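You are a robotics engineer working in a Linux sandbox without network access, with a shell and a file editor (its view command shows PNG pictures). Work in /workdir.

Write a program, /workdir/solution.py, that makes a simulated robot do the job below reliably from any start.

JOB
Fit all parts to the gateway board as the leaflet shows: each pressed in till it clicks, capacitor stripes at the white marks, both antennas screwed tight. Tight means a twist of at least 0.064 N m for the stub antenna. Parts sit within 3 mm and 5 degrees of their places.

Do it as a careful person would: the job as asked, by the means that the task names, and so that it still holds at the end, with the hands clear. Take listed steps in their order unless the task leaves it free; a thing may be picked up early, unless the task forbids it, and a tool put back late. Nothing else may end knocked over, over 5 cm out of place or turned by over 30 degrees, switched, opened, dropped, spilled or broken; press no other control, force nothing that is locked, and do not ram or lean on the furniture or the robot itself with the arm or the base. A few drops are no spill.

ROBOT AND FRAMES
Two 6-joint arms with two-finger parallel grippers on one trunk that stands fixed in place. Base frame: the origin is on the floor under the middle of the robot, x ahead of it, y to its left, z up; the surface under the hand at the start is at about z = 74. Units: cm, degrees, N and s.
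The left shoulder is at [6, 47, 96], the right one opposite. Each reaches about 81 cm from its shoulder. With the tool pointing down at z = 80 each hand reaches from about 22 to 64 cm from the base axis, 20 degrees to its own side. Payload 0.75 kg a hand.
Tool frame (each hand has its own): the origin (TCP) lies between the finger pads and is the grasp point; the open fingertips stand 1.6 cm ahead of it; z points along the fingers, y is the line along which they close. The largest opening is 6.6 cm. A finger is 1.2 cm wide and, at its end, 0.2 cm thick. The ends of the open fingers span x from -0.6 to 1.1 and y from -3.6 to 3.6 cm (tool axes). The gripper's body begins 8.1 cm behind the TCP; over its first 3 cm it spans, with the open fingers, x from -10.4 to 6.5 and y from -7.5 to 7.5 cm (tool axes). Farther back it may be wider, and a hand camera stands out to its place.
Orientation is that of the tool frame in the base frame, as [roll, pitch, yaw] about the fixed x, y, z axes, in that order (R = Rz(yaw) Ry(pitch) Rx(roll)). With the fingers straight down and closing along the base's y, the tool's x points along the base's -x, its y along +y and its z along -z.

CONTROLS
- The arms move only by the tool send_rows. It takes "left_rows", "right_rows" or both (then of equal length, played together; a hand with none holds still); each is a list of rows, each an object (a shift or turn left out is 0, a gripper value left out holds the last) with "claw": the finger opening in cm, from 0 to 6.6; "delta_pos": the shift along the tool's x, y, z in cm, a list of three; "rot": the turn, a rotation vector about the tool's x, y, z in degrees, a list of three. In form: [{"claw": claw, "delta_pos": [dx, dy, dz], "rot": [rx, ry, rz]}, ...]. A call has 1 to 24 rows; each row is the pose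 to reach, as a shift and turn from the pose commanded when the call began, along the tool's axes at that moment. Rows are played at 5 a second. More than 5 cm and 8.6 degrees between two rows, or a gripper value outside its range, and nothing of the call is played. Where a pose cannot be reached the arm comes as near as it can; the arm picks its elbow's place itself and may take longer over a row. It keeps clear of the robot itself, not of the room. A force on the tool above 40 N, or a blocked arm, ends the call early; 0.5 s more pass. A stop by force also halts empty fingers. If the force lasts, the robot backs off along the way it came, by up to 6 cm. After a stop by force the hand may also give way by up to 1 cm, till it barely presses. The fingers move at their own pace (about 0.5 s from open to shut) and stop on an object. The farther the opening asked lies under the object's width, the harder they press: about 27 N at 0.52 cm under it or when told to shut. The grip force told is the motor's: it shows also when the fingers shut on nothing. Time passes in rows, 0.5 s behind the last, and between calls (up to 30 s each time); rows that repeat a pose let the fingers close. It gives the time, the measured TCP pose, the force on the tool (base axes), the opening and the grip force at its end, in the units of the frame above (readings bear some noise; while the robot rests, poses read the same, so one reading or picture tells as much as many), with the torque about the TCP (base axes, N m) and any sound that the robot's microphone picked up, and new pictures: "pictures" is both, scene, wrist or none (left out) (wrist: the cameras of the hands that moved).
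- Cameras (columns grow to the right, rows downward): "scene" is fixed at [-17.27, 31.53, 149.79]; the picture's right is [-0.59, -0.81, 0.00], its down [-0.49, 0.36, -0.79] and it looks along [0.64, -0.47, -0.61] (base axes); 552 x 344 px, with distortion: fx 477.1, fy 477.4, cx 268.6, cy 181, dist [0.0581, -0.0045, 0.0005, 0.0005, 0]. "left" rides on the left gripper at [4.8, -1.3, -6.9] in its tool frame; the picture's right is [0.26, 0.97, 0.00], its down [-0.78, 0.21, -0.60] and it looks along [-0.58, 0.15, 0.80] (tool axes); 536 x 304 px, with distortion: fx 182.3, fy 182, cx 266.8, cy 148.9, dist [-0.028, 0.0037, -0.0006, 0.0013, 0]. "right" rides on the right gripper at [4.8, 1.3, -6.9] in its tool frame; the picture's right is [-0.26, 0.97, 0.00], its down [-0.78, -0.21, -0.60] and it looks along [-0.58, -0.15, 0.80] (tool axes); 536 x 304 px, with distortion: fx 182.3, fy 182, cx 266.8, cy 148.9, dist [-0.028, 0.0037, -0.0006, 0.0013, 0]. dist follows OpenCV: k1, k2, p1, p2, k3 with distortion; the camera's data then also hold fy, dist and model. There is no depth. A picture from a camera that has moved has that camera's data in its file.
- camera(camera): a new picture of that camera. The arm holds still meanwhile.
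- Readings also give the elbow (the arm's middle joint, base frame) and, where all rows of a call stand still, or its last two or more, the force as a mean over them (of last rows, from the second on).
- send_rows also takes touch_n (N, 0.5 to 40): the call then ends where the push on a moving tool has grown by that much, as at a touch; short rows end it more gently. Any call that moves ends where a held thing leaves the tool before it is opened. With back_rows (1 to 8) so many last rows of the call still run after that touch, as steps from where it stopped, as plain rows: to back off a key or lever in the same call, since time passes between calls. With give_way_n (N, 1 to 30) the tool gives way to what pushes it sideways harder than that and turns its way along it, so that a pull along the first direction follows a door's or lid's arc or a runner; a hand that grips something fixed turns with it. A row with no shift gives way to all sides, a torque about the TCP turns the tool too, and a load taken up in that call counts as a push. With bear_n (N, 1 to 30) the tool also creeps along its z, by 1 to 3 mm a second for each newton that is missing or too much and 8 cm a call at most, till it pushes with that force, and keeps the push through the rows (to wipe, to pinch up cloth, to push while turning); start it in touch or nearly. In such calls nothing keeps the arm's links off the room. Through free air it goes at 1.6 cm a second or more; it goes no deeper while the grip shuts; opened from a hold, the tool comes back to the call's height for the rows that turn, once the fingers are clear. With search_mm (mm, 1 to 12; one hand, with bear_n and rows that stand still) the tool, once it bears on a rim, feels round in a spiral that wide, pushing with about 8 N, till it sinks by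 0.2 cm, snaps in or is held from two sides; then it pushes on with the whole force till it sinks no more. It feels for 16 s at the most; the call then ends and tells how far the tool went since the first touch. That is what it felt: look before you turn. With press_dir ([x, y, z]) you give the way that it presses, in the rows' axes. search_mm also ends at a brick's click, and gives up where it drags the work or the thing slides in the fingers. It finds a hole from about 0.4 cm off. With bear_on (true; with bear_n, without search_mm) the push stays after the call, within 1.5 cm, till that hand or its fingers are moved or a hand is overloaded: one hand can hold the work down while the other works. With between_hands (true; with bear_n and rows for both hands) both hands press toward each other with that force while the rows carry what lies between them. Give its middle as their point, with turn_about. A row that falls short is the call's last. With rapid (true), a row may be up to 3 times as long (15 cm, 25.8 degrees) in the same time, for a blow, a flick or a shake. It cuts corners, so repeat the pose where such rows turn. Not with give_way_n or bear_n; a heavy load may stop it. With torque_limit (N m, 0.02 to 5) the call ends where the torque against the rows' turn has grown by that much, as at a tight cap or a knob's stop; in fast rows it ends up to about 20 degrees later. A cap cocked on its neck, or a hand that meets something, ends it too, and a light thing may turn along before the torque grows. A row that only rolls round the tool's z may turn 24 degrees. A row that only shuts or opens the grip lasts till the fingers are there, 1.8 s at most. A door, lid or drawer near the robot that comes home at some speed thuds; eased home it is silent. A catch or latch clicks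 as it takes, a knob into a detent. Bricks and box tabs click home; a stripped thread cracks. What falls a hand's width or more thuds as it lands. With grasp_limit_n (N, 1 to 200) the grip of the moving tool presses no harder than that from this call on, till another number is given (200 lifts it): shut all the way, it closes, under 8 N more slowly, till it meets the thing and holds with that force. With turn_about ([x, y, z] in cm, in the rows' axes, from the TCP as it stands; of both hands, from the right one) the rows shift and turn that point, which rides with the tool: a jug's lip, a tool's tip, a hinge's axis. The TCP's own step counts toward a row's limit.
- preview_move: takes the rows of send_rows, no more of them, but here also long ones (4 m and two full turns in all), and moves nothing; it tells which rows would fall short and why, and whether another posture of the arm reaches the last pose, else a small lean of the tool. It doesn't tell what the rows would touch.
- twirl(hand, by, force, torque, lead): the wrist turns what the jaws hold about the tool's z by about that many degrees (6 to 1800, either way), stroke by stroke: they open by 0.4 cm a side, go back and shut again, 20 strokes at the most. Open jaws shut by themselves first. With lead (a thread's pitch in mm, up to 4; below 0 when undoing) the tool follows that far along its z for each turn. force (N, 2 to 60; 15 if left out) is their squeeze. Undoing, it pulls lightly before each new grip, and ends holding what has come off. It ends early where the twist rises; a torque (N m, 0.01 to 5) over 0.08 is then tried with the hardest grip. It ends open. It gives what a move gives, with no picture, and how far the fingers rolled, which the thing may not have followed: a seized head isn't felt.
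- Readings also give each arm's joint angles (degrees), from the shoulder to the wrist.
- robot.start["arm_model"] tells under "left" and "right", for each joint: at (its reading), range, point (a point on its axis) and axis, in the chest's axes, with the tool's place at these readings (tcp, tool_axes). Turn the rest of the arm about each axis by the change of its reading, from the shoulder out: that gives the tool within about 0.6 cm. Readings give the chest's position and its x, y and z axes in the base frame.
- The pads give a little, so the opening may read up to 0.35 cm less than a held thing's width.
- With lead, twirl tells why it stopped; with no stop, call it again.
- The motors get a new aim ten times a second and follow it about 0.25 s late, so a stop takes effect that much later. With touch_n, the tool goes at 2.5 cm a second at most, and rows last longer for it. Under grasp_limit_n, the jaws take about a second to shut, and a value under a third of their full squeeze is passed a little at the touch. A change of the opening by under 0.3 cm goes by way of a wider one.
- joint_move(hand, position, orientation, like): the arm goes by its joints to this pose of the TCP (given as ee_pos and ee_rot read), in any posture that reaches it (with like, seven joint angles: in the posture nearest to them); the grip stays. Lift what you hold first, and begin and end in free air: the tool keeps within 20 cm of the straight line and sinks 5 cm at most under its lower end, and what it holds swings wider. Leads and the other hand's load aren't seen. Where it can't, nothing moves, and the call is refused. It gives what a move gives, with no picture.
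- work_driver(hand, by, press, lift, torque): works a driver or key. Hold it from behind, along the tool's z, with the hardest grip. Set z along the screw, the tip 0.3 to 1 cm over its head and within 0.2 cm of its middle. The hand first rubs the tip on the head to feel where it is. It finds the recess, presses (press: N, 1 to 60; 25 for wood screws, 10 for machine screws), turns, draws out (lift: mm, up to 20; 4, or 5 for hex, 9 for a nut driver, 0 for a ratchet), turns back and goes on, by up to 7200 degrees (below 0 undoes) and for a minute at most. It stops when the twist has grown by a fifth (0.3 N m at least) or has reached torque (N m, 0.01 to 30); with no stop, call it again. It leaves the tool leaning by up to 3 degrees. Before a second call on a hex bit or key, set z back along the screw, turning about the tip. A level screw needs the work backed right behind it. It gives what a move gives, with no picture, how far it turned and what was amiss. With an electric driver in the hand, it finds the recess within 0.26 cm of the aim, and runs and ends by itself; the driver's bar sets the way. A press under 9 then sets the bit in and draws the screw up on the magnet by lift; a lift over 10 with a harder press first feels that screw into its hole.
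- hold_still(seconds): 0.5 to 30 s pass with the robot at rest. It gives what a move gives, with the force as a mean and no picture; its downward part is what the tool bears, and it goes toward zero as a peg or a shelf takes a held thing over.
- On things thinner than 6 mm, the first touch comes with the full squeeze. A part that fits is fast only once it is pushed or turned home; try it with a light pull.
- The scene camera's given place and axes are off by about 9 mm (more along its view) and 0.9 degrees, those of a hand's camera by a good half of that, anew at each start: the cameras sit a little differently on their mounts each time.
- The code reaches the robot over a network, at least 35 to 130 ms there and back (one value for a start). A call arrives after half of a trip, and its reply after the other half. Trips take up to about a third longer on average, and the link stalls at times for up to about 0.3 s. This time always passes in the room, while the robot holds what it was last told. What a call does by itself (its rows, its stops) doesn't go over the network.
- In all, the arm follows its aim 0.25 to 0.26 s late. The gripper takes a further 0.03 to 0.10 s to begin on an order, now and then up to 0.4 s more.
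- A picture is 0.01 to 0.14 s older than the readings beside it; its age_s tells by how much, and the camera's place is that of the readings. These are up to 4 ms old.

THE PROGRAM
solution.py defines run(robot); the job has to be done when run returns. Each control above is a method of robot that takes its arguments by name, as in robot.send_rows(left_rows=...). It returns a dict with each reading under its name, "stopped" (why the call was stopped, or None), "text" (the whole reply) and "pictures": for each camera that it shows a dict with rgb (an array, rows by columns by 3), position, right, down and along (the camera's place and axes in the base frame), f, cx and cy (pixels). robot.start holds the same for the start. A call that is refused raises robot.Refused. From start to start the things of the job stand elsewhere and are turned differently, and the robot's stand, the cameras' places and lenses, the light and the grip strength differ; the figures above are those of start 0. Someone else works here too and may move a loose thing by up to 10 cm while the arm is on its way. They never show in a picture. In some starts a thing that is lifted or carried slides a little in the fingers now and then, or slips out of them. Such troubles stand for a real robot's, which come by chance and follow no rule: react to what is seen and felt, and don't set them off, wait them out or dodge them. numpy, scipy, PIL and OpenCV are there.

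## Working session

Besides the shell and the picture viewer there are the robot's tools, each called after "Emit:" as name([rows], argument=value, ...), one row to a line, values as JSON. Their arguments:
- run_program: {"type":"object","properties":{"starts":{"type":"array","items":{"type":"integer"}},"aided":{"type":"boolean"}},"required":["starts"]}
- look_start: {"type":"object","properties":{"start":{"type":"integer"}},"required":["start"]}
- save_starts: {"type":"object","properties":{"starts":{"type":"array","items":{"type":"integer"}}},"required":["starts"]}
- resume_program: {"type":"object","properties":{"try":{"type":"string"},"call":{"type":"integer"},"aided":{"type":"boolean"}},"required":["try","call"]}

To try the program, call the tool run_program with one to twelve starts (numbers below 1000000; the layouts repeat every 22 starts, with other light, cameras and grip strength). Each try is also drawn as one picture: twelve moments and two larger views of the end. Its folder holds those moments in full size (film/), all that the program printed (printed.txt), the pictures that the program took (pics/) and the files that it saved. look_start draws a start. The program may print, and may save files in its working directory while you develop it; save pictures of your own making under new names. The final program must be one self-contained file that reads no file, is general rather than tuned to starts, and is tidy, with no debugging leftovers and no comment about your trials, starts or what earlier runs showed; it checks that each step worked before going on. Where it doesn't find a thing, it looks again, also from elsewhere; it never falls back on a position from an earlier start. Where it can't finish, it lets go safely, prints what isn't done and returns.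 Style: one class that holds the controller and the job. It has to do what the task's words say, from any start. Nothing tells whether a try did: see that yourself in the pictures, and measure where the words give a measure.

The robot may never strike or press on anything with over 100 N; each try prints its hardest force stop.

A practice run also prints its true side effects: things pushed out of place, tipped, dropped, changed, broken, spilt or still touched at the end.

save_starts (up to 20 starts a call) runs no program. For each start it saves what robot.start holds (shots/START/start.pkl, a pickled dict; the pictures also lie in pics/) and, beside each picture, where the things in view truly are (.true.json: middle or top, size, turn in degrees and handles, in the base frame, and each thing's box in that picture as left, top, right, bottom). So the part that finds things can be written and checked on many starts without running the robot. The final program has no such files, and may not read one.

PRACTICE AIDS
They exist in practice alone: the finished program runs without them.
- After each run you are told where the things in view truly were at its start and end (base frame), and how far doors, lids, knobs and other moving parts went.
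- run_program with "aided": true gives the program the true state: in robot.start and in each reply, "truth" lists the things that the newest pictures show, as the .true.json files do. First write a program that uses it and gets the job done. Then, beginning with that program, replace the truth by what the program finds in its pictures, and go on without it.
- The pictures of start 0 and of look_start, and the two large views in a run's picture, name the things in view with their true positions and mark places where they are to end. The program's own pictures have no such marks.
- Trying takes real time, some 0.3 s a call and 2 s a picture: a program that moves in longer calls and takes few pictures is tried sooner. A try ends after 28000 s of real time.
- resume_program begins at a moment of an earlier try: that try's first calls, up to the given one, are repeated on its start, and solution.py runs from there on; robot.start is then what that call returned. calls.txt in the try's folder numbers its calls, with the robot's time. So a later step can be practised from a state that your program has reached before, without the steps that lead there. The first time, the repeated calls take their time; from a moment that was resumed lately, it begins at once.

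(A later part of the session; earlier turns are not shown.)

```bash
cd /workdir; cat src/a_geo.py src/b_model.py src/b_parts.py
```

```text
"""Fits all parts to the gateway board in the order of the leaflet. Units: cm, degrees, N, s."""
import contextlib
import itertools
import re
from types import SimpleNamespace as Record

import cv2
import numpy as np
from scipy.spatial import ConvexHull
from scipy.spatial.transform import Rotation

Trouble = RuntimeError

# ---------------------------------------------------------------- geometry

HANDS = ("left", "right")
EX, EY, EZ = np.eye(3)
DOWN = np.diag([-1.0, 1.0, -1.0])


CROSS = np.cross(np.eye(3), np.eye(3)[:, None]).reshape(3, 9)


def turn(vector):
    """Rotation matrices of rotation vectors in degrees."""
    v = np.radians(vector)
    angle = np.sqrt((v * v).sum(-1) + 1e-20)[..., None, None]
    k = (v @ CROSS).reshape(v.shape[:-1] + (3, 3)) / angle
    return np.eye(3) + np.sin(angle) * k + (1 - np.cos(angle)) * (k @ k)


def about(axis, degrees):
    return turn(np.asarray(degrees, float)[..., None] * axis)


def turn_vector(matrix):
    return Rotation.from_matrix(matrix.reshape(-1, 3, 3)).as_rotvec(degrees=True).reshape(matrix.shape[:-1])


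def angle_of(matrix):
    return np.degrees(np.arccos(np.clip((np.trace(matrix, axis1=-2, axis2=-1) - 1) / 2, -1, 1)))


def unit(v):
    return v / np.maximum(np.linalg.norm(v, axis=-1, keepdims=True), 1e-9)


def slant(directions):
    """By how many degrees directions lean from straight down."""
    return np.degrees(np.arccos(np.clip(-directions[..., 2], -1, 1)))


def pose(position=(0, 0, 0), rotation=np.eye(3)):
    """Homogeneous transforms; the leading axes of the arguments broadcast."""
    position, rotation = np.asarray(position, float), np.asarray(rotation, float)
    t = np.zeros(np.broadcast_shapes(position.shape[:-1], rotation.shape[:-2]) + (4, 4))
    t[..., :3, :3], t[..., :3, 3], t[..., 3, 3] = rotation, position, 1
    return t


def inverse(t):
    back = np.swapaxes(t[..., :3, :3], -1, -2)
    return pose(-(back @ t[..., :3, 3:])[..., 0], back)


def apply(t, points):
    return np.asarray(points, float) @ np.swapaxes(t[..., :3, :3], -1, -2) + (
        t[:3, 3] if t.ndim == 2 else t[..., None, :3, 3])


def nudged(t, step):
    """The pose shifted by step[:3] and turned about its own origin by step[3:], in the outer axes."""
    step = np.asarray(step, float)
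    return pose(t[..., :3, 3] + step[..., :3], turn(step[..., 3:]) @ t[..., :3, :3])


def shifted(t, shift):
    return pose(t[..., :3, 3] + shift, t[..., :3, :3])


def difference(a, b):
    """The step that nudges pose b onto pose a."""
    return np.concatenate([a[..., :3, 3] - b[..., :3, 3], turn_vector(a[..., :3, :3] @ b[..., :3, :3].swapaxes(-1, -2))], -1)


def along_lines(lines, spacing):
    """Points spread over line segments, and the segments' directions there."""
    points, directions = [], []
    for a, b in np.asarray(lines, float):
        n = max(1, round(np.linalg.norm(b - a) / spacing))
        points.append(a + np.outer((np.arange(n) + 0.5) / n, b - a))
        directions.append(np.tile(unit(b - a), (n, 1)))
    return np.concatenate(points), np.concatenate(directions)


def best_of(score, spread, rounds, count, rng):
    """Cross-entropy search about zero for the parameters with the highest score."""
    mean, cov = np.zeros(len(spread)), np.diag(np.square(spread))
    best, top = mean, -np.inf
    for _ in range(rounds):
        trial = mean + rng.standard_normal((count, len(spread))) @ np.linalg.cholesky(cov).T
        trial[0] = best
        value = score(trial)
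        elite = trial[np.argsort(-value)[:max(8, count // 10)]]
        best, top = elite[0], value.max()
        cov = 0.3 * cov + 0.7 * (elite - mean).T @ (elite - mean) / len(elite)
        mean = elite.mean(0)
    return best, top


def least_errors(errors, x, rounds=6):
    """Gauss-Newton fit; errors takes a stack of parameter sets, and large errors count less in later rounds."""
    for i in range(rounds):
        values = errors(x + 1e-4 * np.eye(len(x) + 1, len(x), -1))
        slopes = (values[1:] - values[0]) / 1e-4
        weighted = slopes / np.sqrt(1 + (i > 1) * (values[0] / 2) ** 2)
        x = x - np.linalg.solve(weighted @ slopes.T, weighted @ values[0])
    return x, values[0]


# ---------------------------------------------------------------- cameras

def project(lens, points):
    """Pixels of points given in the camera's frame."""
    fx, fy, cx, cy, k1, k2, p1, p2, k3 = lens
    depth = np.maximum(points[..., 2], 0.3)
    x, y = np.clip(points[..., 0] / depth, -3, 3), np.clip(points[..., 1] / depth, -3, 3)
    r2 = x * x + y * y
    gain = 1 + r2 * (k1 + r2 * (k2 + r2 * k3))
    return np.stack([fx * (x * gain + 2 * p1 * x * y + p2 * (r2 + 2 * x * x)) + cx,
                     fy * (y * gain + p1 * (r2 + 2 * y * y) + 2 * p2 * x * y) + cy], -1)


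def sight_lines(lens, pixels):
    """Directions in the camera's frame that these pixels look along."""
    matrix = np.array([[lens[0], 0, lens[2]], [0, lens[1], lens[3]], [0, 0, 1]])
    flat = cv2.undistortPoints(np.asarray(pixels, float).reshape(-1, 1, 2), matrix, np.array(lens[4:]))
    return np.c_[flat[:, 0], np.ones(len(flat))]


def lens_of(picture):
    return (picture["f"], picture.get("fy", picture["f"]), picture["cx"], picture["cy"],
            *picture.get("dist", (0.0,) * 5))


def sample(image, pixels):
    """The image's values at fractional pixels."""
    flat = np.asarray(pixels, np.float32).reshape(-1, 2)
    grid = np.resize(flat, (len(flat) // 1024 + 1, 1024, 2))
    values = cv2.remap(image, grid, None, cv2.INTER_LINEAR, borderMode=cv2.BORDER_REPLICATE)
    return values.reshape(-1, *image.shape[2:])[:len(flat)].reshape(pixels.shape[:-1] + image.shape[2:])


def in_picture(image, pixels, margin=3):
    return ((pixels > margin) & (pixels < np.array(image.shape[1::-1]) - 1 - margin)).all(-1)


def line_normals(lens, points, directions):
    """Pixels of points on lines (camera frame) and the lines' normals in the picture."""
    pixels = project(lens, points)
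    ahead = unit(project(lens, points + 0.01 * directions) - pixels)
    return pixels, np.stack([ahead[..., 1], -ahead[..., 0]], -1)


def peak(response, offsets):
    """Where each row of the response is highest, to a fraction of a step, and how high."""
    i = np.clip(response.argmax(1), 1, len(offsets) - 2)
    a, b, c = (response[np.arange(len(i)), i + k] for k in (-1, 0, 1))
    inside = (b >= a) & (b >= c)
    fraction = np.clip(0.5 * (a - c) / np.minimum(a - 2 * b + c, -1e-6), -0.5, 0.5)
    return offsets[i] + fraction * (offsets[1] - offsets[0]), np.where(inside, b, 0)


def across(image, pixels, normals, offsets):
    return sample(image, pixels[:, None] + offsets[:, None] * normals[:, None])


def find_steps(image, pixels, normals, reach):
    """Offsets along the normals of the strongest rise of a one-channel image, and its size."""
    offsets = np.arange(-reach, reach + 0.01, 0.5)
    rise = across(image, pixels, normals, offsets + 1.0) - across(image, pixels, normals, offsets - 1.0)
    return peak(rise, offsets)

# ---------------------------------------------------------------- convex solids

def solid(vertices, material=None):
    """A convex body: its corners, face planes and edges with the two faces that meet there."""
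    vertices = np.asarray(vertices, float)
    hull = ConvexHull(vertices)
    same = np.abs(hull.equations[:, None] - hull.equations).max(2) < 1e-6
    first, face = np.unique(same.argmax(1), return_inverse=True)
    edges = [(*np.delete(corners, k), face[i], face[j])
             for i, corners in enumerate(hull.simplices)
             for k, j in enumerate(hull.neighbors[i]) if face[i] < face[j]]
    edges = np.array(edges)
    return Record(vertices=vertices[hull.vertices], planes=hull.equations[first], lines=vertices[edges[:, :2]],
                  sides=edges[:, 2:], triangles=vertices[hull.simplices], material=material)


def block(x, y, z, material=None):
    """A box; a single number stands for a length centred on zero."""
    x, y, z = ((-s / 2, s / 2) if np.isscalar(s) else s for s in (x, y, z))
    return solid([(a, b, c) for a in x for b in y for c in z], material)


def rod(diameter, z, material=None, at=(0, 0), sides=20):
    """An upright cylinder, or a cone if two diameters are given."""
    a = np.arange(sides) * 2 * np.pi / sides
    return solid([(at[0] + d / 2 * np.cos(t), at[1] + d / 2 * np.sin(t), h)
                  for d, h in zip(np.broadcast_to(diameter, 2), z) for t in a], material)


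def entry(body, origin, rays):
    """After how many ray lengths each ray enters the body; infinite where it misses."""
    slope = rays @ body.planes[:, :3].T
    height = body.planes[:, :3] @ origin + body.planes[:, 3]
    reach = -height / np.where(np.abs(slope) < 1e-9, 1e-9, slope)
    inward = slope < -1e-9
    enter = np.where(inward, reach, 0).max(-1)
    return np.where(enter < np.where(inward, np.inf, reach).min(-1), enter, np.inf)


def nearest_entry(bodies, origin, rays):
    """As entry, for the first of several bodies, each given with its pose."""
    nearest = np.full(rays.shape[:-1], np.inf)
    for body, place in bodies:
        back = inverse(place)
        nearest = np.minimum(nearest, entry(body, apply(back, origin), rays @ back[:3, :3].T))
    return nearest


def outline(body, eye):
    """Which of the body's edges form its outline as seen from this point."""
    facing = body.planes[:, :3] @ eye + body.planes[:, 3] > 0
    return facing[body.sides[:, 0]] != facing[body.sides[:, 1]]


# ---------------------------------------------------------------- the robot

UPPER_ARM, FOREARM, HAND_LENGTH = 30.587, 30.0, 19.975
SHOULDER = {"left": np.array([6.0, 47.0, 96.0]), "right": np.array([6.0, -47.0, 96.0])}
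TOOL_AXES = np.array([[0, 0, 1.0], [0, 1, 0], [-1, 0, 0]])
JOINT_LOW = np.array([-170, -165, 14, -168, -98, -168])
JOINT_HIGH = np.array([170, -8, 155, 168, 120, 168])
JOINT_ZERO = np.array([0, 78.78, 11.2, 0, 0, 0])
JOINT_SIGN = {"left": np.array([-1, 1, 1, -1, 1, -1]), "right": np.ones(6)}
MIRROR = np.diag([1.0, -1.0, 1.0])
CAMERA_AXES = turn([-25.68, -33.365, 100.8])
MOUNT = {"right": pose([4.8, 1.27, -6.95], CAMERA_AXES),
         "left": pose([4.8, -1.27, -6.95], MIRROR @ CAMERA_AXES @ np.diag([-1.0, 1, 1]))}
JOINT_STIFFNESS = np.array([200, 230, 200, 100, 110, 30])  # N m per radian
JOINT_LEVERS = np.array([1, 1, 1, 0.3, 0.4, 0.2])  # roughly, cm at the tool per degree
OPEN = 6.6
PARKED = np.array([0.0, -100.0, 115.0, 0.0, 75.0, 0.0])
TUCKING = np.array([0, 1, 1, 0, 0, 0])
TABLE_HEIGHT = 74.0
# How uncertain an arm is at the start: joint offsets, shift and turn of its base and of its camera.
CALIBRATION_SPREAD = (0.1, 0.4, 0.4, 3.0, 2.0, 3.0, 0.5, 0.5, 0.3, 0.35, 0.35, 0.8) + (0.55,) * 3 + (0.45,) * 3
# How far each joint trails its command: constant, by the weight it bears, by its direction of travel.
LAG_PRIOR = np.array([[0, 0, -0.2], [-0.1, 1.35, -0.7], [-0.2, 0.8, -0.4], [0, 0.3, -0.12], [0, 0.15, -0.1], [0, 0, -0.3]])

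# The finger on the tool's +y side, with y counted from its gripping face.
FINGER_EDGES = np.array([[[0.85, 0.236, 1.48], [1.499, 1.634, -1.76]],
                         [[-2.411, 0.632, -4.75], [-0.253, 0.033, 1.17]],
                         [[0.055, 0.0, 1.52], [0.686, 0.01, 1.55]]])
FINGER_SHAPE = (
    [(-0.1, 0, 1.55), (0.8, 0, 1.58), (0.84, 0.2, 1.58), (-0.1, 0.2, 1.55)]
    + [(x, y, -3.5) for x in (-1.96, 1.85) for y in (0.5, 2.39)],
    [(x, y, z) for x, z in ((1.85, -3.5), (2.7, -4.7), (2.95, -5.5), (2.7, -6.3), (1.8, -8.1), (-2.2, -8.1),
                            (-2.96, -6.3), (-1.96, -3.5)) for y in (0.15 - z / 10, 2.6)])
FINGERS = [(solid(np.array(shape) * [1, side, 1]), side) for side in (1, -1) for shape in FINGER_SHAPE]
BRACKET = solid([(x, y, z) for x, z in ((-2, -11.5), (-6.3, -11.5), (-10.4, -9.6), (-11.3, -12), (-2, -14))
                 for y in (-2.3, 2.3)])
RAIL = block(4.4, 15.0, (-11.5, -8.1))
PLINTH = block((-20, 18.5), 160, (0, 85))
# Where in the tool's frame the hand camera has a free sight, between the open fingers.
SIGHT = {"right": unit(np.array([-0.42, -0.11, 1])), "left": unit(np.array([-0.42, 0.11, 1]))}
# Tool orientations to choose from: a lean in any direction, and any spin about the tool's own axis.
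ATTITUDES = np.array([about(EZ, heading) @ about(EY, lean) @ about(EZ, spin - heading) @ DOWN
                      for lean in (0, 12, 24, 36, 48) for heading in range(0, 360 if lean else 1, 30)
                      for spin in range(0, 360, 30)])


def skin(body, spacing):
    """Points spread over a body's surface, its corners among them."""
    points = [body.vertices, along_lines(body.lines, spacing / 2)[0]]
    for a, b, c in body.triangles:
        n = int(2 * max(np.linalg.norm(b - a), np.linalg.norm(c - a)) / spacing) + 1
        s, t = np.mgrid[0:n + 1, 0:n + 1].reshape(2, -1) / n
        points.append((a + np.outer(s, b - a) + np.outer(t, c - a))[s + t <= 1])
    points = np.concatenate(points)
    first = np.unique(np.floor(points / spacing), axis=0, return_index=True)[1]
    return points[np.union1d(first, np.arange(len(body.vertices)))]


def finger_skin():
    fine = skin(FINGERS[0][0], 0.35)
    coarse = np.r_[skin(FINGERS[0][0], 0.8), skin(FINGERS[1][0], 1.3)]
    return np.r_[fine[fine[:, 2] > 0], coarse[coarse[:, 2] <= 0]]


FINGER_SKIN = finger_skin()
BODY_SKIN = np.r_[skin(BRACKET, 1.8), skin(RAIL, 1.8)]
CAMERA_SKIN = skin(block(1.8, 1.8, (-1.9, 0)), 1.0)


def hand_skin(mount, width):
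    """Points on the hand in the tool's frame, and the room that each should keep beyond the fingertips' own."""
    finger = FINGER_SKIN + width / 2 * EY
    points = np.r_[finger, finger @ MIRROR, BODY_SKIN, apply(mount, CAMERA_SKIN)]
    return points, np.clip(0.07 * (0.5 - points[:, 2]), 0, 0.6)


def placed(body, place):
    """A body at a pose, as an obstacle: its face planes and its bounding box."""
    normals, corners = body.planes[:, :3] @ place[:3, :3].T, apply(place, body.vertices)
    return Record(normals=normals.astype(np.float32), low=corners.min(0), high=corners.max(0),
                  heights=(body.planes[:, 3] - normals @ place[:3, 3]).astype(np.float32), body=body, place=place)


def clearance(tools, points, margins, obstacles, limit=2.0):
    """For each tool pose, the least distance (up to the limit) of the points from the table and the obstacles."""
    tools = tools.astype(np.float32)
    spots = tools[:, :3, :3] @ points.T.astype(np.float32) + tools[:, :3, 3:]
    room = np.minimum((spots[:, 2] - TABLE_HEIGHT - margins).min(1), limit)
    reach = limit + margins.max()
    low, high = spots.min(2) - reach, spots.max(2) + reach
    for obstacle in obstacles:
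        close = np.nonzero((low < obstacle.high).all(1) & (high > obstacle.low).all(1))[0]
        if len(close):
            mine = spots[close]
            near = ((mine > (obstacle.low - reach).astype(np.float32)[:, None])
                    & (mine < (obstacle.high + reach).astype(np.float32)[:, None])).all(1)
            owner, index = np.nonzero(near)
< truncated lines 335-392 >
    return np.stack([np.ones(6), lever, direction], 1)


def fingers_at(tool, width):
    return [(body, tool @ pose(side * width / 2 * EY)) for body, side in FINGERS]


# ---------------------------------------------------------------- the station
# Its frame: origin in the middle of the board's surface, x away from the robot, y to the left.

TABLE_LEVEL, TRAY_LEVEL = -2.6, -2.12
BOARD = block(17.0, 28.0, (-0.16, 0))
CARRIER = [block(18.4, 29.4, (TABLE_LEVEL, -0.02)), block(19.0, 32.0, (TABLE_LEVEL, -2.0))]
TRAYS = [block((-7.62, 10.62), y, (TABLE_LEVEL, TRAY_LEVEL)) for y in ((18.1, 44.9), (-44.9, -18.1))]
# The trays' pockets: middle, extent in x and y, height.
POCKETS = [block((x - a / 2, x + a / 2), (y - b / 2, y + b / 2), (TRAY_LEVEL, TRAY_LEVEL + h)) for x, y, a, b, h in (
    (7.5, -21.3, 2.4, 1.0, 0.75), (7.5, -28.1, 2.2, 1.1, 0.65), (1.5, -21.3, 1.6, 3.0, 1.0),
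    (1.5, -34.9, 1.75, 4.5, 1.0), (1.5, -41.7, 1.1, 3.75, 0.85), (-4.5, -21.3, 2.2, 1.1, 0.65),
    (-4.5, -41.7, 2.5, 1.9, 0.85), (7.5, 28.1, 1.75, 3.8, 1.0), (1.5, 28.1, 1.1, 3.75, 0.85),
    (1.5, 21.3, 2.5, 1.9, 0.85), (-4.5, 28.1, 2.4, 1.0, 0.75), (-4.5, 41.7, 2.5, 1.9, 0.85))]
WALLS = [block((46, 60), 200, (TABLE_LEVEL, 90)), block(200, (-80, -64), (TABLE_LEVEL, 90))]
# The leaflet's easel, in a frame at the middle of its foot.
LEAFLET = solid([(x, y, z) for x, z in ((0, 0), (15.4, 25.2), (22, 0)) for y in (-21.05, 21.05)])
LEAFLET_MARGIN = solid([(x, y, z) for x, z in ((-0.3, 0), (15, 25.2), (23, 0)) for y in (-22.5, 22.5)])
# Printed frames round the sockets: x from, x to, y from, y to.
PRINTED_FRAMES = (
    (5.256, 6.631, 11.203, 12.593), (4.226, 7.243, 4.048, 7.869), (4.317, 7.133, -0.625, 2.212),
    (4.411, 7.040, -7.672, -2.636), (5.229, 6.607, -12.594, -11.190), (-1.719, 1.739, 10.570, 13.063),
    (-1.720, 1.738, 7.194, 9.685), (-1.374, 1.377, 1.494, 6.052), (-1.376, 1.374, -3.870, 0.686),
    (-1.086, 1.075, -8.625, -4.854), (-1.085, 1.072, -13.191, -9.401), (-6.796, -4.625, 10.096, 12.946),
    (-6.801, -4.624, 5.646, 9.262), (-6.795, -4.625, 0.511, 4.864), (-6.696, -4.338, -2.183, -0.990),
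    (-6.698, -4.349, -4.736, -3.568), (-6.851, -4.198, -7.935, -5.941), (-6.850, -4.201, -10.496, -8.518),
    (-6.853, -4.197, -13.079, -11.090))
# Sockets: middle, extent in x and y, height.
SOCKETS = {
    "SH1": ((5.75, 5.97), (2.45, 3.2), 0.6), "SH2": ((5.75, 0.79), (2.27, 2.27), 0.6),
    "SH3": ((5.75, -5.16), (2.06, 4.41), 0.6), "U1": ((0, 3.8), (0.6, 4.0), 1.0), "U2": ((0, -1.6), (0.6, 4.0), 1.0),
    "F1": ((-5.57, -1.6), (2.15, 0.8), 0.85), "F2": ((-5.57, -4.2), (2.15, 0.8), 0.85),
    "J1": ((-5.79, 11.6), (1.32, 2.57), 1.0), "J2": ((-5.79, 7.5), (1.32, 3.34), 1.0),
    "J3": ((-5.79, 2.7), (1.32, 4.1), 1.0), "K1": ((-5.57, -7.0), (2.35, 1.55), 1.0),
    "K2": ((-5.57, -9.6), (2.35, 1.55), 1.0), "K3": ((-5.57, -12.2), (2.35, 1.55), 1.0),
    "C1": ((0, 11.9), (1.4, 0.4), 0.05), "C2": ((0, 8.5), (1.4, 0.4), 0.05),
    "M1": ((0, -6.8), (0.85, 3.5), 0.9), "M2": ((0, -11.37), (0.85, 3.5), 0.9),
    "ANT1": ((5.93, 11.9), (1.0, 1.0), 1.2), "ANT2": ((5.93, -11.9), (1.0, 1.0), 1.2)}
FIXTURES = [block((x - a / 2, x + a / 2), (y - b / 2, y + b / 2), (0, h)) for (x, y), (a, b), h in SOCKETS.values()]


def frame_lines(x0, x1, y0, y1):
    corners = np.array([(x0, y0, 0), (x1, y0, 0), (x1, y1, 0), (x0, y1, 0)])
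    return np.stack([corners, np.roll(corners, -1, 0)], 1)


PRINT_POINTS = along_lines(np.concatenate([frame_lines(*f) for f in PRINTED_FRAMES]), 0.4)
RIM_POINTS = along_lines(frame_lines(-8.5, 8.5, -14, 14), 0.6)


def grid(xs, ys, z):
    return np.array([(x, y, z) for x in xs for y in ys], float)


def tray_rims(eye):
    """Points on the trays' top edges that stand out against the mat from this point, and their directions."""
    lines = []
    for tray in TRAYS:
        (x0, y0, _), (x1, y1, _) = tray.vertices.min(0), tray.vertices.max(0)
        side_seen = np.array([eye[1] < y0, eye[0] > x1, eye[1] > y1, eye[0] < x0])
        lines.append(frame_lines(x0, x1, y0, y1)[~side_seen] + TRAY_LEVEL * EZ)
    return along_lines(np.concatenate(lines), 1.0)


# ---------------------------------------------------------------- the parts
# Each part's frame has the station's axes when the part is seated, and its origin at the part's lowest end.

# Clouds of each material's colours in (warmth, tint, lightness): the middle, and the spread's triangular root.
COLOURS = (
    ("mat", (-22, -1, 53), (3.6, 0.4, 2.3, -8.1, -0.3, 16.2)),
    ("mat", (-23, -1, 89), (2.9, 0.0, 1.5, 2.2, -1.6, 15.7)),
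    ("mat", (-18, -2, 126), (3.9, 0.0, 1.2, 9.4, -1.4, 10.1)),
    ("tray", (21, 17, 45), (6.9, 2.9, 2.7, -1.7, 5.5, 23.1)),
    ("tray", (19, 16, 92), (3.6, 0.8, 1.8, -8.5, -6.1, 15.0)),
    ("tray", (11, 10, 134), (4.2, 2.4, 1.9, -8.8, -4.7, 9.5)),
    ("orange", (57, 6, 54), (15.1, -2.4, 3.8, 2.9, -4.1, 20.6)),
    ("orange", (58, -8, 108), (20.2, -4.0, 5.6, -15.5, -8.3, 8.8)),
    ("red", (65, 41, 53), (15.1, 6.4, 2.9, 4.5, -12.9, 21.6)),
    ("blue", (-60, -4, 82), (10.7, 1.0, 4.5, 14.8, -23.7, 13.5)),
    ("navy", (-41, 12, 58), (10.7, 0.5, 3.9, 1.3, -6.4, 28.9)),
    ("green", (-10, -34, 39), (7.2, -0.7, 8.4, -2.5, -15.4, 24.5)),
    ("green", (-3, -32, 108), (4.2, 2.9, 10.7, 5.2, 13.6, 13.0)),
    ("white", (2, 1, 111), (3.0, 0.1, 1.4, -1.7, 0.5, 14.0)),
    ("white", (2, 0, 142), (2.7, 0.3, 1.2, -1.1, -1.8, 12.2)),
    ("black", (-2, 3, -1), (6.1, 1.5, 2.2, -0.3, 5.6, 27.8)),
    ("gold", (32, -11, 73), (11.6, -2.3, 2.9, -3.8, -10.6, 38.8)),
    ("purple", (-12, 38, 58), (8.0, 0.0, 11.0, 0.0, 0.0, 30.0)))
MAT_COLOUR = np.array([0.85, 1.0, 1.12])
PLAIN = list(dict.fromkeys(name for name, _, _ in COLOURS))
# How much a colour speaks for a material, where that is not the usual: for its own colour and against all others.
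LIKENESS = {
    "white": dict(navy=-1), "black": dict(green=-0.6), "green": dict(black=-0.2, gold=0.3), "purple": dict(navy=0.3),
    "navy": dict(blue=0.3, black=0, purple=0.3, white=-0.5), "blue": dict(navy=0.3, white=0), "red": dict(white=0, orange=0),
    "orange": dict(gold=0.3, red=0.3, white=-0.2), "gold": dict(white=0.2, black=0.1, green=0.3, orange=0, mat=-0.4, tray=-0.4),
    "pale": dict(white=1, mat=-0.3, tray=-0.3, navy=-1), "mirror": dict(white=0.2, mat=0, tray=0, navy=-0.7),
    "disc": dict(white=0.8, mat=0.2, tray=0.2, gold=0.5, black=0.2, navy=-1), "fin": dict(black=1, mat=-0.4, tray=-0.4),
    "shade": dict(black=0.4, gold=0.3, orange=0.1, mat=-0.1, tray=-0.1), "print": dict(white=1, black=0.5),
    "hole": dict(green=0.8, gold=1.2, black=1.5), "screw": dict(green=0.8, white=1.5, gold=1, black=1, mat=0.5, tray=0.5),
    "pin": dict(white=1, mat=0, tray=0, navy=0, black=0, green=0)}
MATERIALS = list(dict.fromkeys(PLAIN + list(LIKENESS)))
EVIDENCE = np.array([[LIKENESS.get(material, {}).get(seen, 1 if seen == material else -1 if k < 2 else -0.4)
                      for material in MATERIALS] + [0] for k, seen in enumerate(PLAIN)], np.float32)
# Details that show as small dark (-1) or bright (1) spots, and how much that counts.
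SPOTS = {"print": (-1, 1.0), "hole": (-1, 0.7), "screw": (1, 0.7), "pin": (1, 3.0)}


def even_directions(count):
    height, around = 1 - (2 * np.arange(count) + 1) / count, np.arange(count) * np.pi * (3 - np.sqrt(5))
    return np.c_[np.sqrt(1 - height ** 2)[:, None] * np.c_[np.cos(around), np.sin(around)], height]


DIRECTIONS = even_directions(150)


def first_piece(pieces, origin, rays):
    """The number of the piece that each ray meets first (-1 for none), and after how many ray lengths."""
    depths = np.array([entry(piece, origin, rays) for piece in pieces])
    return np.where(np.isfinite(depths.min(0)), depths.argmin(0), -1), depths.min(0)


def surface_samples(pieces, count):
    """Points over the pieces, with the area that each stands for and the directions it is seen from."""
    rng = np.random.default_rng(0)
    sides = [np.cross(*(piece.triangles[:, i] - piece.triangles[:, 0] for i in (1, 2))) / 2 for piece in pieces]
    areas = [np.linalg.norm(side, axis=1) for side in sides]
    shares = np.array([area.sum() ** 0.75 for area in areas])
    points, normals, materials = [], [], []
    for piece, area, n in zip(pieces, areas, np.ceil(count * shares / shares.sum()).astype(int)):
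        corners = piece.triangles[np.searchsorted(np.cumsum(area), (np.arange(n) + 0.5) / n * area.sum())]
        s, t = np.sqrt((np.arange(n) * 0.7549 + rng.random()) % 1), (np.arange(n) * 0.5698 + rng.random()) % 1
        spots = (np.c_[1 - s, s * (1 - t), s * t][..., None] * corners).sum(1)
        face = (spots @ piece.planes[:, :3].T + piece.planes[:, 3]).argmax(1)
        points.append(spots)
        normals.append(piece.planes[face, :3] * area.sum() / max(n, 1))
        materials += [MATERIALS.index(piece.material)] * n
    points, normals = np.concatenate(points), np.concatenate(normals)
    seen = np.array([first_piece(pieces, 100 * d, points - 100 * d)[1] > 0.9999 for d in DIRECTIONS])
    facing = DIRECTIONS @ unit(normals).T > 0
    kept = (seen & facing).any(0)
    palette, layers = np.unique(np.array(materials)[kept], return_inverse=True)
    return Record(points=points[kept], normals=normals[kept], palette=palette, layers=layers, seen=(seen | ~facing)[:, kept])


def edge_samples(pieces):
    """Points along the pieces' edges, with their directions, the normals of the two faces and the piece's number."""
    rows = []
    for number, piece in enumerate(pieces):
        if np.sort(np.ptp(piece.vertices, axis=0))[1] > 0.2:
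            for line, sides in zip(piece.lines, piece.sides):
                if np.linalg.norm(line[1] - line[0]) > 0.14:
                    rows += [(*found, piece.planes[sides, :3], number) for found in zip(*along_lines([line], 0.25))]
    return Record(**dict(zip(("points", "directions", "normals", "pieces"), map(np.array, zip(*rows)))))


def resting(corners, middle, up):
    """The pose in which a body lies on a level floor with this direction up and its middle over the origin."""
    up = unit(np.array(up, float))
    axis = unit(np.cross(up, EZ)) if abs(up[2]) < 1 else EX
    return pose(-((corners - middle) @ up).min() * EZ, about(axis, slant(-up))) @ pose(-middle)


def model(name, sockets, colour, pieces, bulk, symmetry, ups, seat, cylinder=False):
    """A kind of part: its visible pieces, the plain bodies that enclose it and how often it repeats in a turn."""
    corners = np.concatenate([piece.vertices for piece in pieces])
    return Record(name=name, sockets=sockets, colour=colour, pieces=pieces, bulk=bulk, hull=solid(corners),
                  rests=np.array([resting(corners, bulk[0].vertices.mean(0), up) for up in ups]),
                  height=corners[:, 2].max(), area=np.sort(np.ptp(bulk[0].vertices, axis=0))[::2].prod(),
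                  symmetry=about(EZ, np.arange(0, 360, 360 // symmetry)),
                  materials=np.array([MATERIALS.index(piece.material) for piece in pieces] + [-1]),
                  samples=surface_samples(pieces, 260), edges=edge_samples(pieces), seat=np.array(seat),
                  cylinder=cylinder, grasps=None)


def shield_can(name, socket, x, y):
    pieces = [block(x - 0.02, y - 0.02, (0, 1.19), "mirror"), block(x - 0.02, y - 0.02, (1.19, 1.2), "white")]
    return model(name, [socket], "white", pieces, [block(x, y, (0, 1.2))], 4 if x == y else 2, [EZ, -EZ], (0, 0, 0))


def heat_sink():
    fins = [block(2.58, y, (0.22, 2.0), "black") for y in ((-1.22, -1.12), (1.12, 1.22))] + [block(2.5, 2.24, (0.22, 1.96), "fin")]
    return model("heat sink", ["U1", "U2"], "black", [block(2.58, 4.37, (0, 0.22), "black")] + fins,
                 [block(2.6, 2.46, (0, 2.0)), block(2.6, 4.4, (0, 0.25))], 2, [EZ, EX, -EZ], (0, 0, 0.07))


def fuse(colour, socket):
    pieces = [block(1.78, 0.38, (0.65, 1.72), colour), block(1.88, 0.48, (1.72, 1.88), colour)]
    pieces += [block(x, 0.06, (0, 0.65), "pale") for x in ((-0.72, -0.2), (0.2, 0.72))]
    return model(colour + " fuse", [socket], colour, pieces, [block(1.85, 0.5, (0.65, 1.9)), block(1.44, 0.08, (0, 0.65))], 2, [(0, 1, 0.055)], (0, 0, 0.2))


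def terminal_plug(ways, socket):
    bulk = [block((-0.66, 0.69), 0.762 * ways - 0.03, (0.9, 2.49), "green"), block((-0.25, 0.65), 0.762 * ways - 0.2, (0, 0.9), "green")]
    pieces = list(bulk)
    for y in 0.762 * (np.arange(ways) - (ways - 1) / 2):
        pieces += [block((-0.67, -0.66), (y - 0.22, y + 0.22), (1.28, 1.8), "hole"),
                   rod(0.45, (2.49, 2.5), "screw", (0.1, y), 8)]
    return model("%d-way plug" % ways, [socket], "green", pieces, bulk, 1, [EZ, EX, -EX, EY, -EY, -EZ], (-0.28, 0, 0.08))


def relay():
    pieces = [block(2.3, 1.5, (1.08, 3.35), "orange"), block(2.24, 1.44, (0.82, 1.08), "shade")]
    pieces += [block(x, (y - 0.03, y + 0.03), (0, 0.8), "shade") for x in ((-0.85, -0.3), (0.3, 0.85)) for y in (-0.4, 0.4)]
    return model("relay", ["K1", "K2", "K3"], "orange", pieces, [block(2.4, 1.6, (0.8, 3.4)), block(1.7, 0.88, (0, 0.8))], 2, [EZ, EX, EY, -EZ], (-0.05, 0, 0.18))


def capacitor():
    body = solid(np.r_[rod(2.14, (0.65, 3.52)).vertices, rod(2.04, (0.6, 3.57)).vertices], "navy")
    arc = np.radians(np.linspace(-24, 24, 4))
    stripe = solid([(-r * np.cos(a), r * np.sin(a), z) for a in arc for r in (0.86, 1.09) for z in (0.62, 3.575)], "pale")
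    pieces = [body, stripe, rod(1.6, (3.57, 3.58), "disc")] + [rod(0.17, (0, 0.6), "pin", (x, 0), 5) for x in (-0.5, 0.5)]
    return model("capacitor", ["C1", "C2"], "navy", pieces, [rod(2.18, (0.6, 3.6)), block(1.15, 0.15, (0, 0.6))], 1,
                 [*about(EZ, np.arange(0, 360, 30)) @ EX, -EZ], (0, 0, -0.55), True)


def radio_card(colour, socket, key):
    pieces = [block(1.1, 3.37, (0.7, 3.49), "white"), block(0.95, 3.1, (3.49, 3.5), colour)]
    pieces += [block(0.16, y, (0, 0.7), "gold") for y in ((-1.4, key - 0.25), (key + 0.25, 1.4))]
    pieces += [block((-0.56, -0.55), 1.9, (1.35, 2.0), "print"), block((-0.56, -0.55), 2.3, (2.35, 2.8), "print")]
    return model(colour + " radio card", [socket], "white", pieces, [block(1.16, 3.4, (0.7, 3.5)), block(0.16, 2.8, (0, 0.7))], 1, [-EX, EX, EY, -EY, -EZ], (0, 0, 0.2))


def antenna():
    pieces = [rod((1.15, 1.0), (1.0, 5.7), "black", sides=12), rod(1.4, (0, 1.0), "black", sides=12)]
    bulk = [rod(1.13, (1.3, 3.3), sides=12), pieces[1], rod(1.13, (1.0, 5.8), sides=12)]
    return model("antenna", ["ANT1", "ANT2"], "black", pieces, bulk, 12, [EZ, (1, 0, 0.05)], (0, 0, 0.5), True)


# The leaflet's steps, in order.
STEPS = ([shield_can("medium can", "SH1", 2.9, 3.7), shield_can("small can", "SH2", 2.7, 2.7),
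          shield_can("long can", "SH3", 2.5, 4.9)], [heat_sink()], [fuse("red", "F1"), fuse("blue", "F2")],
         [terminal_plug(3, "J1"), terminal_plug(4, "J2"), terminal_plug(5, "J3")], [relay()], [capacitor()],
         [radio_card("orange", "M1", 0.5), radio_card("purple", "M2", -0.5)], [antenna()])
MODELS = [kind for step in STEPS for kind in step]
```

```bash
cd /workdir; sed -n 145,215p src/b_model.py; cat src/c_see.py
```

```text
    for obstacle in obstacles:
        close = np.nonzero((low < obstacle.high).all(1) & (high > obstacle.low).all(1))[0]
        if len(close):
            mine = spots[close]
            near = ((mine > (obstacle.low - reach).astype(np.float32)[:, None])
                    & (mine < (obstacle.high + reach).astype(np.float32)[:, None])).all(1)
            owner, index = np.nonzero(near)
            distance = (obstacle.normals @ mine[owner, :, index].T + obstacle.heights[:, None]).max(0)
            np.minimum.at(room, close[owner], distance - margins[index])
    return room


def forward(hand, q):
    """The tool's pose at these joint angles."""
    upper = about(EZ, q[..., 0]) @ about(EY, q[..., 1])
    fore = upper @ about(EY, q[..., 2])
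    wrist = fore @ about(EX, q[..., 3]) @ about(EY, q[..., 4]) @ about(EX, q[..., 5])
    tip = SHOULDER[hand] + UPPER_ARM * upper[..., 0] + FOREARM * fore[..., 0] + HAND_LENGTH * wrist[..., 0]
    return pose(tip, wrist @ TOOL_AXES)


def base_pose(hand, step):
    """The transform that shifts a whole arm and turns it about its shoulder."""
    return nudged(pose(SHOULDER[hand]), step) @ pose(-SHOULDER[hand])


def wrapped(degrees):
    return (degrees + 180) % 360 - 180


def postures(hand, tool):
    """The two sets of joint angles (wrist bent down, wrist bent up) for a tool pose; NaN beyond reach."""
    wrist = tool[..., :3, 3] - HAND_LENGTH * tool[..., :3, 2] - SHOULDER[hand]
    cosine = ((wrist ** 2).sum(-1) - UPPER_ARM ** 2 - FOREARM ** 2) / (2 * UPPER_ARM * FOREARM)
    elbow = np.arccos(np.where(np.abs(cosine) <= 1, cosine, np.nan))
    lift = (-np.arctan2(wrist[..., 2], np.hypot(wrist[..., 0], wrist[..., 1]))
            - np.arctan2(FOREARM * np.sin(elbow), UPPER_ARM + FOREARM * cosine))
    swing = np.arctan2(wrist[..., 1], wrist[..., 0])
    fore = about(EZ, np.degrees(swing)) @ about(EY, np.degrees(lift + elbow))
    m = np.swapaxes(fore, -1, -2) @ tool[..., :3, :3] @ TOOL_AXES.T
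    q = np.degrees(np.stack([swing, lift, elbow, np.arctan2(m[..., 1, 0], -m[..., 2, 0]),
                             np.arccos(np.clip(m[..., 0, 0], -1, 1)), np.arctan2(m[..., 0, 1], m[..., 0, 2])], -1))
    return np.stack([q, wrapped(q * [1, 1, 1, 1, -1, 1] + [0, 0, 0, 180, 0, 180])], -2)


def joints_near(hand, tool, like):
    """The joint angles for a tool pose that continue the given ones."""
    both = like + wrapped(postures(hand, tool) - like)
    return both[np.argmin(np.abs(both - like).sum(1))]


def joint_room(q):
    """How many degrees the joints keep from their ends and from a straight wrist; negative if unusable."""
    room = np.minimum(np.minimum(q - JOINT_LOW, JOINT_HIGH - q).min(-1), np.abs(q[..., 4]) - 10)
    return np.nan_to_num(room, nan=-90)


def lag_terms(q, direction):
    """Per joint: 1, a measure of the weight's lever on it, and its direction of travel."""
    lift, slope = np.radians([q[1], q[1] + q[2]])
    hand = forward("right", q * [0, 1, 1, 1, 1, 1])[:3, 2]
    fore = np.cos(slope) + 0.3 * hand[0]
    roll = np.radians(q[3])
    lever = [0, 0.65 * np.cos(lift) + 0.55 * fore, fore, -hand[1] * np.cos(slope),
             hand[0] * np.cos(roll) + hand[1] * np.sin(roll) * np.sin(slope), 0]
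    return np.stack([np.ones(6), lever, direction], 1)


def fingers_at(tool, width):
    return [(body, tool @ pose(side * width / 2 * EY)) for body, side in FINGERS]

# ---------------------------------------------------------------- measuring with the hand cameras

def pixel_slopes(lens, camera, points, normals):
    """How far each point's pixel moves along its normal as the point moves along the outer axes."""
    local = apply(inverse(camera), points)
    change = project(lens, local[:, None] + 0.01 * np.eye(3)) - project(lens, local)[:, None]
    return 100 * (change * normals[:, None]).sum(-1) @ camera[:3, :3].T


def step_slopes(slopes, points, pivot):
    """The same for a step of the whole body that the points belong to."""
    return np.c_[slopes, np.radians(np.cross(points - pivot, slopes))]


def robust_step(slopes, errors, sigma, prior, offset):
    """The step that best removes the errors while keeping near the prior, and what the errors tell of it."""
    step = np.zeros(slopes.shape[1])
    for softness in (6.0, 3.0, 2.0, 2.0):
        weight = 1 / sigma ** 2 / (1 + ((errors - slopes @ step) / sigma / softness) ** 2) ** 2
        information = (slopes.T * weight) @ slopes
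        step = np.linalg.solve(information + prior, slopes.T @ (weight * errors) - prior @ offset)
    return step, information, np.abs(errors - slopes @ step) < 2.5 * sigma


def joined(*finders):
    return lambda camera: [np.concatenate(column) for column in zip(*(find(camera) for find in finders))]


def fit_camera(lens, camera, start, spread, stages):
    """Refines a camera's pose; each stage finds points of known lines in the picture."""
    prior = np.diag(1 / np.square(spread))
    for find, sigma in stages:
        points, normals, errors, clear = find(camera)
        points, normals, errors = points[clear], normals[clear], errors[clear]
        slopes = -step_slopes(pixel_slopes(lens, camera, points, normals), points, camera[:3, 3])
        step, information, good = robust_step(slopes, errors, sigma, prior, difference(camera, start))
        camera = nudged(camera, step)
    return Record(camera=camera, information=information, found=int(good.sum()), tried=len(clear))


def search_camera(lens, start, spread, shapes, widths, rng):
    """Coarse search for the camera's pose at which each set of lines encloses its marked pixels."""
    total = np.zeros(6)
    for i, width in enumerate(widths):
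        images = [cv2.GaussianBlur(inside, (0, 0), 0.6 * width) for _, _, inside in shapes]

        def score(steps):
            back = inverse(nudged(start, total + steps))
            contrasts = []
            for (points, directions, _), image in zip(shapes, images):
                pixels, normals = line_normals(lens, apply(back, points), directions @ back[:, :3, :3].swapaxes(1, 2))
                contrast = sample(image, pixels - width * normals) - sample(image, pixels + width * normals)
                contrasts.append(contrast * in_picture(image, pixels))
            return np.hstack(contrasts).mean(1) - 0.002 * (((total + steps) / spread) ** 2).sum(1)

        total = total + best_of(score, np.array(spread) / (1 + 1.5 * i), 8, 300, rng)[0]
    return nudged(start, total)


def measure_mount(view, start, rng):
    """The camera's pose on the hand, from the outlines of the open fingers."""
    points, directions = along_lines(FINGER_EDGES, 0.25)
    points = points + view.width / 2 * EY
    points, directions = np.r_[points, points @ MIRROR], np.r_[directions, -directions @ MIRROR]
    light = view.rgb.max(2)
    spread = (0.6, 0.6, 0.6, 0.5, 0.5, 0.5)

    def finder(reach):
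        def find(camera):
            back = inverse(camera)
            pixels, normals = line_normals(view.lens, apply(back, points), directions @ back[:3, :3].T)
            errors, rise = find_steps(light, pixels, normals, reach)
            dark = sample(light, pixels + (errors - 2.5)[:, None] * normals) < 125
            return points, normals, errors, (rise > 35) & dark & in_picture(light, pixels, 6)
        return find

    guess = search_camera(view.lens, start, spread, [(points, directions, np.clip((130 - light) / 50, 0, 1))],
                          (7, 2.5), rng)
    fit = fit_camera(view.lens, guess, start, spread, [(finder(r), r / 10) for r in (8, 5, 3, 2)])
    return fit if fit.found > 0.65 * fit.tried else None


def greenness(rgb):
    """1 where a pixel has the board's green, 0 where it is not green at all."""
    return np.clip(((rgb[..., 1] - np.maximum(rgb[..., 0], rgb[..., 2])) / (rgb[..., 1] + 20) - 0.03) / 0.15, 0, 1)


def pinkness(rgb):
    return np.clip(((np.minimum(rgb[..., 0], 1.15 * rgb[..., 2]) - rgb[..., 1]) / (rgb[..., 0] + 20) + 0.06) / 0.16, 0, 1)


def blueness(rgb):
    return np.clip(((rgb[..., 2] - rgb[..., 0]) / (rgb[..., 2] + 20) - 0.08) / 0.15, 0, 1)


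def balance(mat):
    """The gains that give the mat its usual colour."""
    return (np.array([125.0, 165.0, 200.0]) / mat).astype(np.float32)


def find_pattern(view, start, spread, pattern, rng):
    """The level pose near the start at which each group of points falls on its colour."""
    maps = [cv2.GaussianBlur(colour(view.rgb), (0, 0), 1.0) for _, colour, _ in pattern]

    def places(steps):
        return nudged(start, np.insert(steps, [2, 2, 2], 0, axis=-1))

    def score(steps):
        local = inverse(view.camera) @ places(steps)
        total = -0.003 * ((steps / spread) ** 2).sum(1)
        for image, (points, _, weight) in zip(maps, pattern):
            pixels = project(view.lens, apply(local, points))
            total += weight * np.where(in_picture(image, pixels), sample(image, pixels), 0.3).mean(1)
        return total

    step, value = best_of(score, np.array(spread, float), 12, 500, rng)
    return places(step), value


def find_station(view, rng):
    """Roughly where the green board lies between its two pink trays."""
    sides = np.array([[-1], [1]])
    trays = grid(np.linspace(-7, 10, 6), (sides * np.linspace(18.6, 44.7, 7)).ravel(), TRAY_LEVEL)
    board = grid(np.linspace(-8, 8, 6), np.linspace(-13.5, 13.5, 7), 0)
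    pattern = [(trays, pinkness, 0.7), (board, greenness, 0.3)]
    return find_pattern(view, pose([50, -20, TABLE_HEIGHT - TABLE_LEVEL]), (8, 18, 4), pattern, rng)


def find_leaflet(view, station, rng):
    """Where the leaflet's foot cuts the blue mat off."""
    heights = np.array([1.0, 3.0, 5.0])[:, None] * unit(np.array([15.4, 0, 25.2]))
    sheet = np.concatenate([heights + y * EY for y in (-20.2, 20.2)] + [heights[0] + grid([0], range(-18, 19, 4), 0)])
    mat = np.concatenate([heights + y * EY for y in (-22, 22)] + [grid([-0.9], range(-18, 19, 4), 0)])
    pattern = [(mat, blueness, 1.0), (sheet, blueness, -1.0)]
    return find_pattern(view, station @ pose([20, 0, TABLE_LEVEL]), (3, 9, 4), pattern, rng)


def measure_board(view, start, spread, blockers, rng):
    """The camera's pose in the station's frame, from the board's rim and the frames printed on it."""
    green, pink = greenness(view.rgb), pinkness(view.rgb)
    white = cv2.GaussianBlur(np.log(view.rgb.sum(2) + 60), (0, 0), 0.5)

    def visible(camera, lines, bodies, margin):
        back = inverse(camera)
        local = apply(back, lines[0])
        pixels, normals = line_normals(view.lens, local, lines[1] @ back[:3, :3].T)
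        keep = in_picture(green, pixels, 5) & (local[:, 2] > 2)
        keep &= sample(view.finger_distance, pixels) > margin + 1
        points, pixels, normals = lines[0][keep], pixels[keep], normals[keep]
        for side in (-1, 1):
            rays = sight_lines(view.lens, np.r_[pixels + 2 * side * normals, [[0, 0]]])[:-1] @ camera[:3, :3].T
            keep = np.isinf(nearest_entry(bodies, camera[:3, 3], rays))
            points, pixels, normals = points[keep], pixels[keep], normals[keep]
        return points, pixels, normals

    def rim(image, lines, reach):
        def find(camera):
            points, pixels, normals = visible(camera, lines, blockers, reach / 2)
            errors, rise = find_steps(image, pixels, normals, reach)
            return points, normals, errors, rise > 0.25
        return find

    def frames(reach):
        def find(camera):
            points, pixels, normals = visible(camera, PRINT_POINTS, blockers, 2)
            offsets = np.arange(-reach, reach + 0.01, 0.5)
            middle, left, right = (across(white, pixels, normals, offsets + k) for k in (0, -1.7, 1.7))
            errors, ridge = peak(middle - (left + right) / 2 - 0.3 * np.abs(left - right), offsets)
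            return points, normals, errors, ridge > 0.03
        return find

    camera, stages = start, [(frames(2.5), 0.5), (frames(2), 0.3), (frames(1.5), 0.25)]
    if spread[0] > 0.2:
        rims = [(green, RIM_POINTS), (pink, tray_rims(start[:3, 3]))]
        shapes = [(points, -directions, np.where(view.finger_distance > 0, image, 0.5).astype(np.float32))
                  for image, (points, directions) in rims]
        camera = search_camera(view.lens, start, spread, shapes, (10, 3) if spread[0] > 0.5 else (3,), rng)
        stages = [(joined(*(rim(*r, reach) for r in rims)), reach / 6) for reach in (6, 3)] + [
            (joined(frames(reach), rim(*rims[1], 2.5)), sigma) for reach, sigma in ((3, 0.7), (2, 0.4), (1.5, 0.3))]
    return fit_camera(view.lens, camera, start, spread, stages)


def finger_distance(lens, shape, mount, width):
    """For each pixel, how many pixels it lies from the fingers."""
    v, u = np.mgrid[0:shape[0]:2, 0:shape[1]:2]
    rays = sight_lines(lens, np.stack([u, v], -1) + 0.5) @ mount[:3, :3].T
    free = np.isinf(nearest_entry(fingers_at(np.eye(4), width), mount[:3, 3], rays)).reshape(u.shape)
    distance = cv2.distanceTransform(free.astype(np.uint8), cv2.DIST_L2, 5)
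    return cv2.resize(np.maximum(2 * distance - 1, 0), shape[1::-1])


def shows(view, points, margin):
    """Which points lie in the picture, that many pixels from its border and from the fingers."""
    local = apply(inverse(view.camera), points)
    pixels = project(view.lens, local)
    return (local[..., 2] > 1) & in_picture(view.rgb, pixels, margin) & (sample(view.finger_distance, pixels) > margin)


def weight_root(information, floor):
    """The matrix that weighs a measured pose, allowing for a least uncertainty."""
    covariance = np.linalg.inv(information + 1e-6 * np.eye(6)) + np.diag(np.square(floor))
    return np.linalg.cholesky(np.linalg.inv(covariance)).T
```

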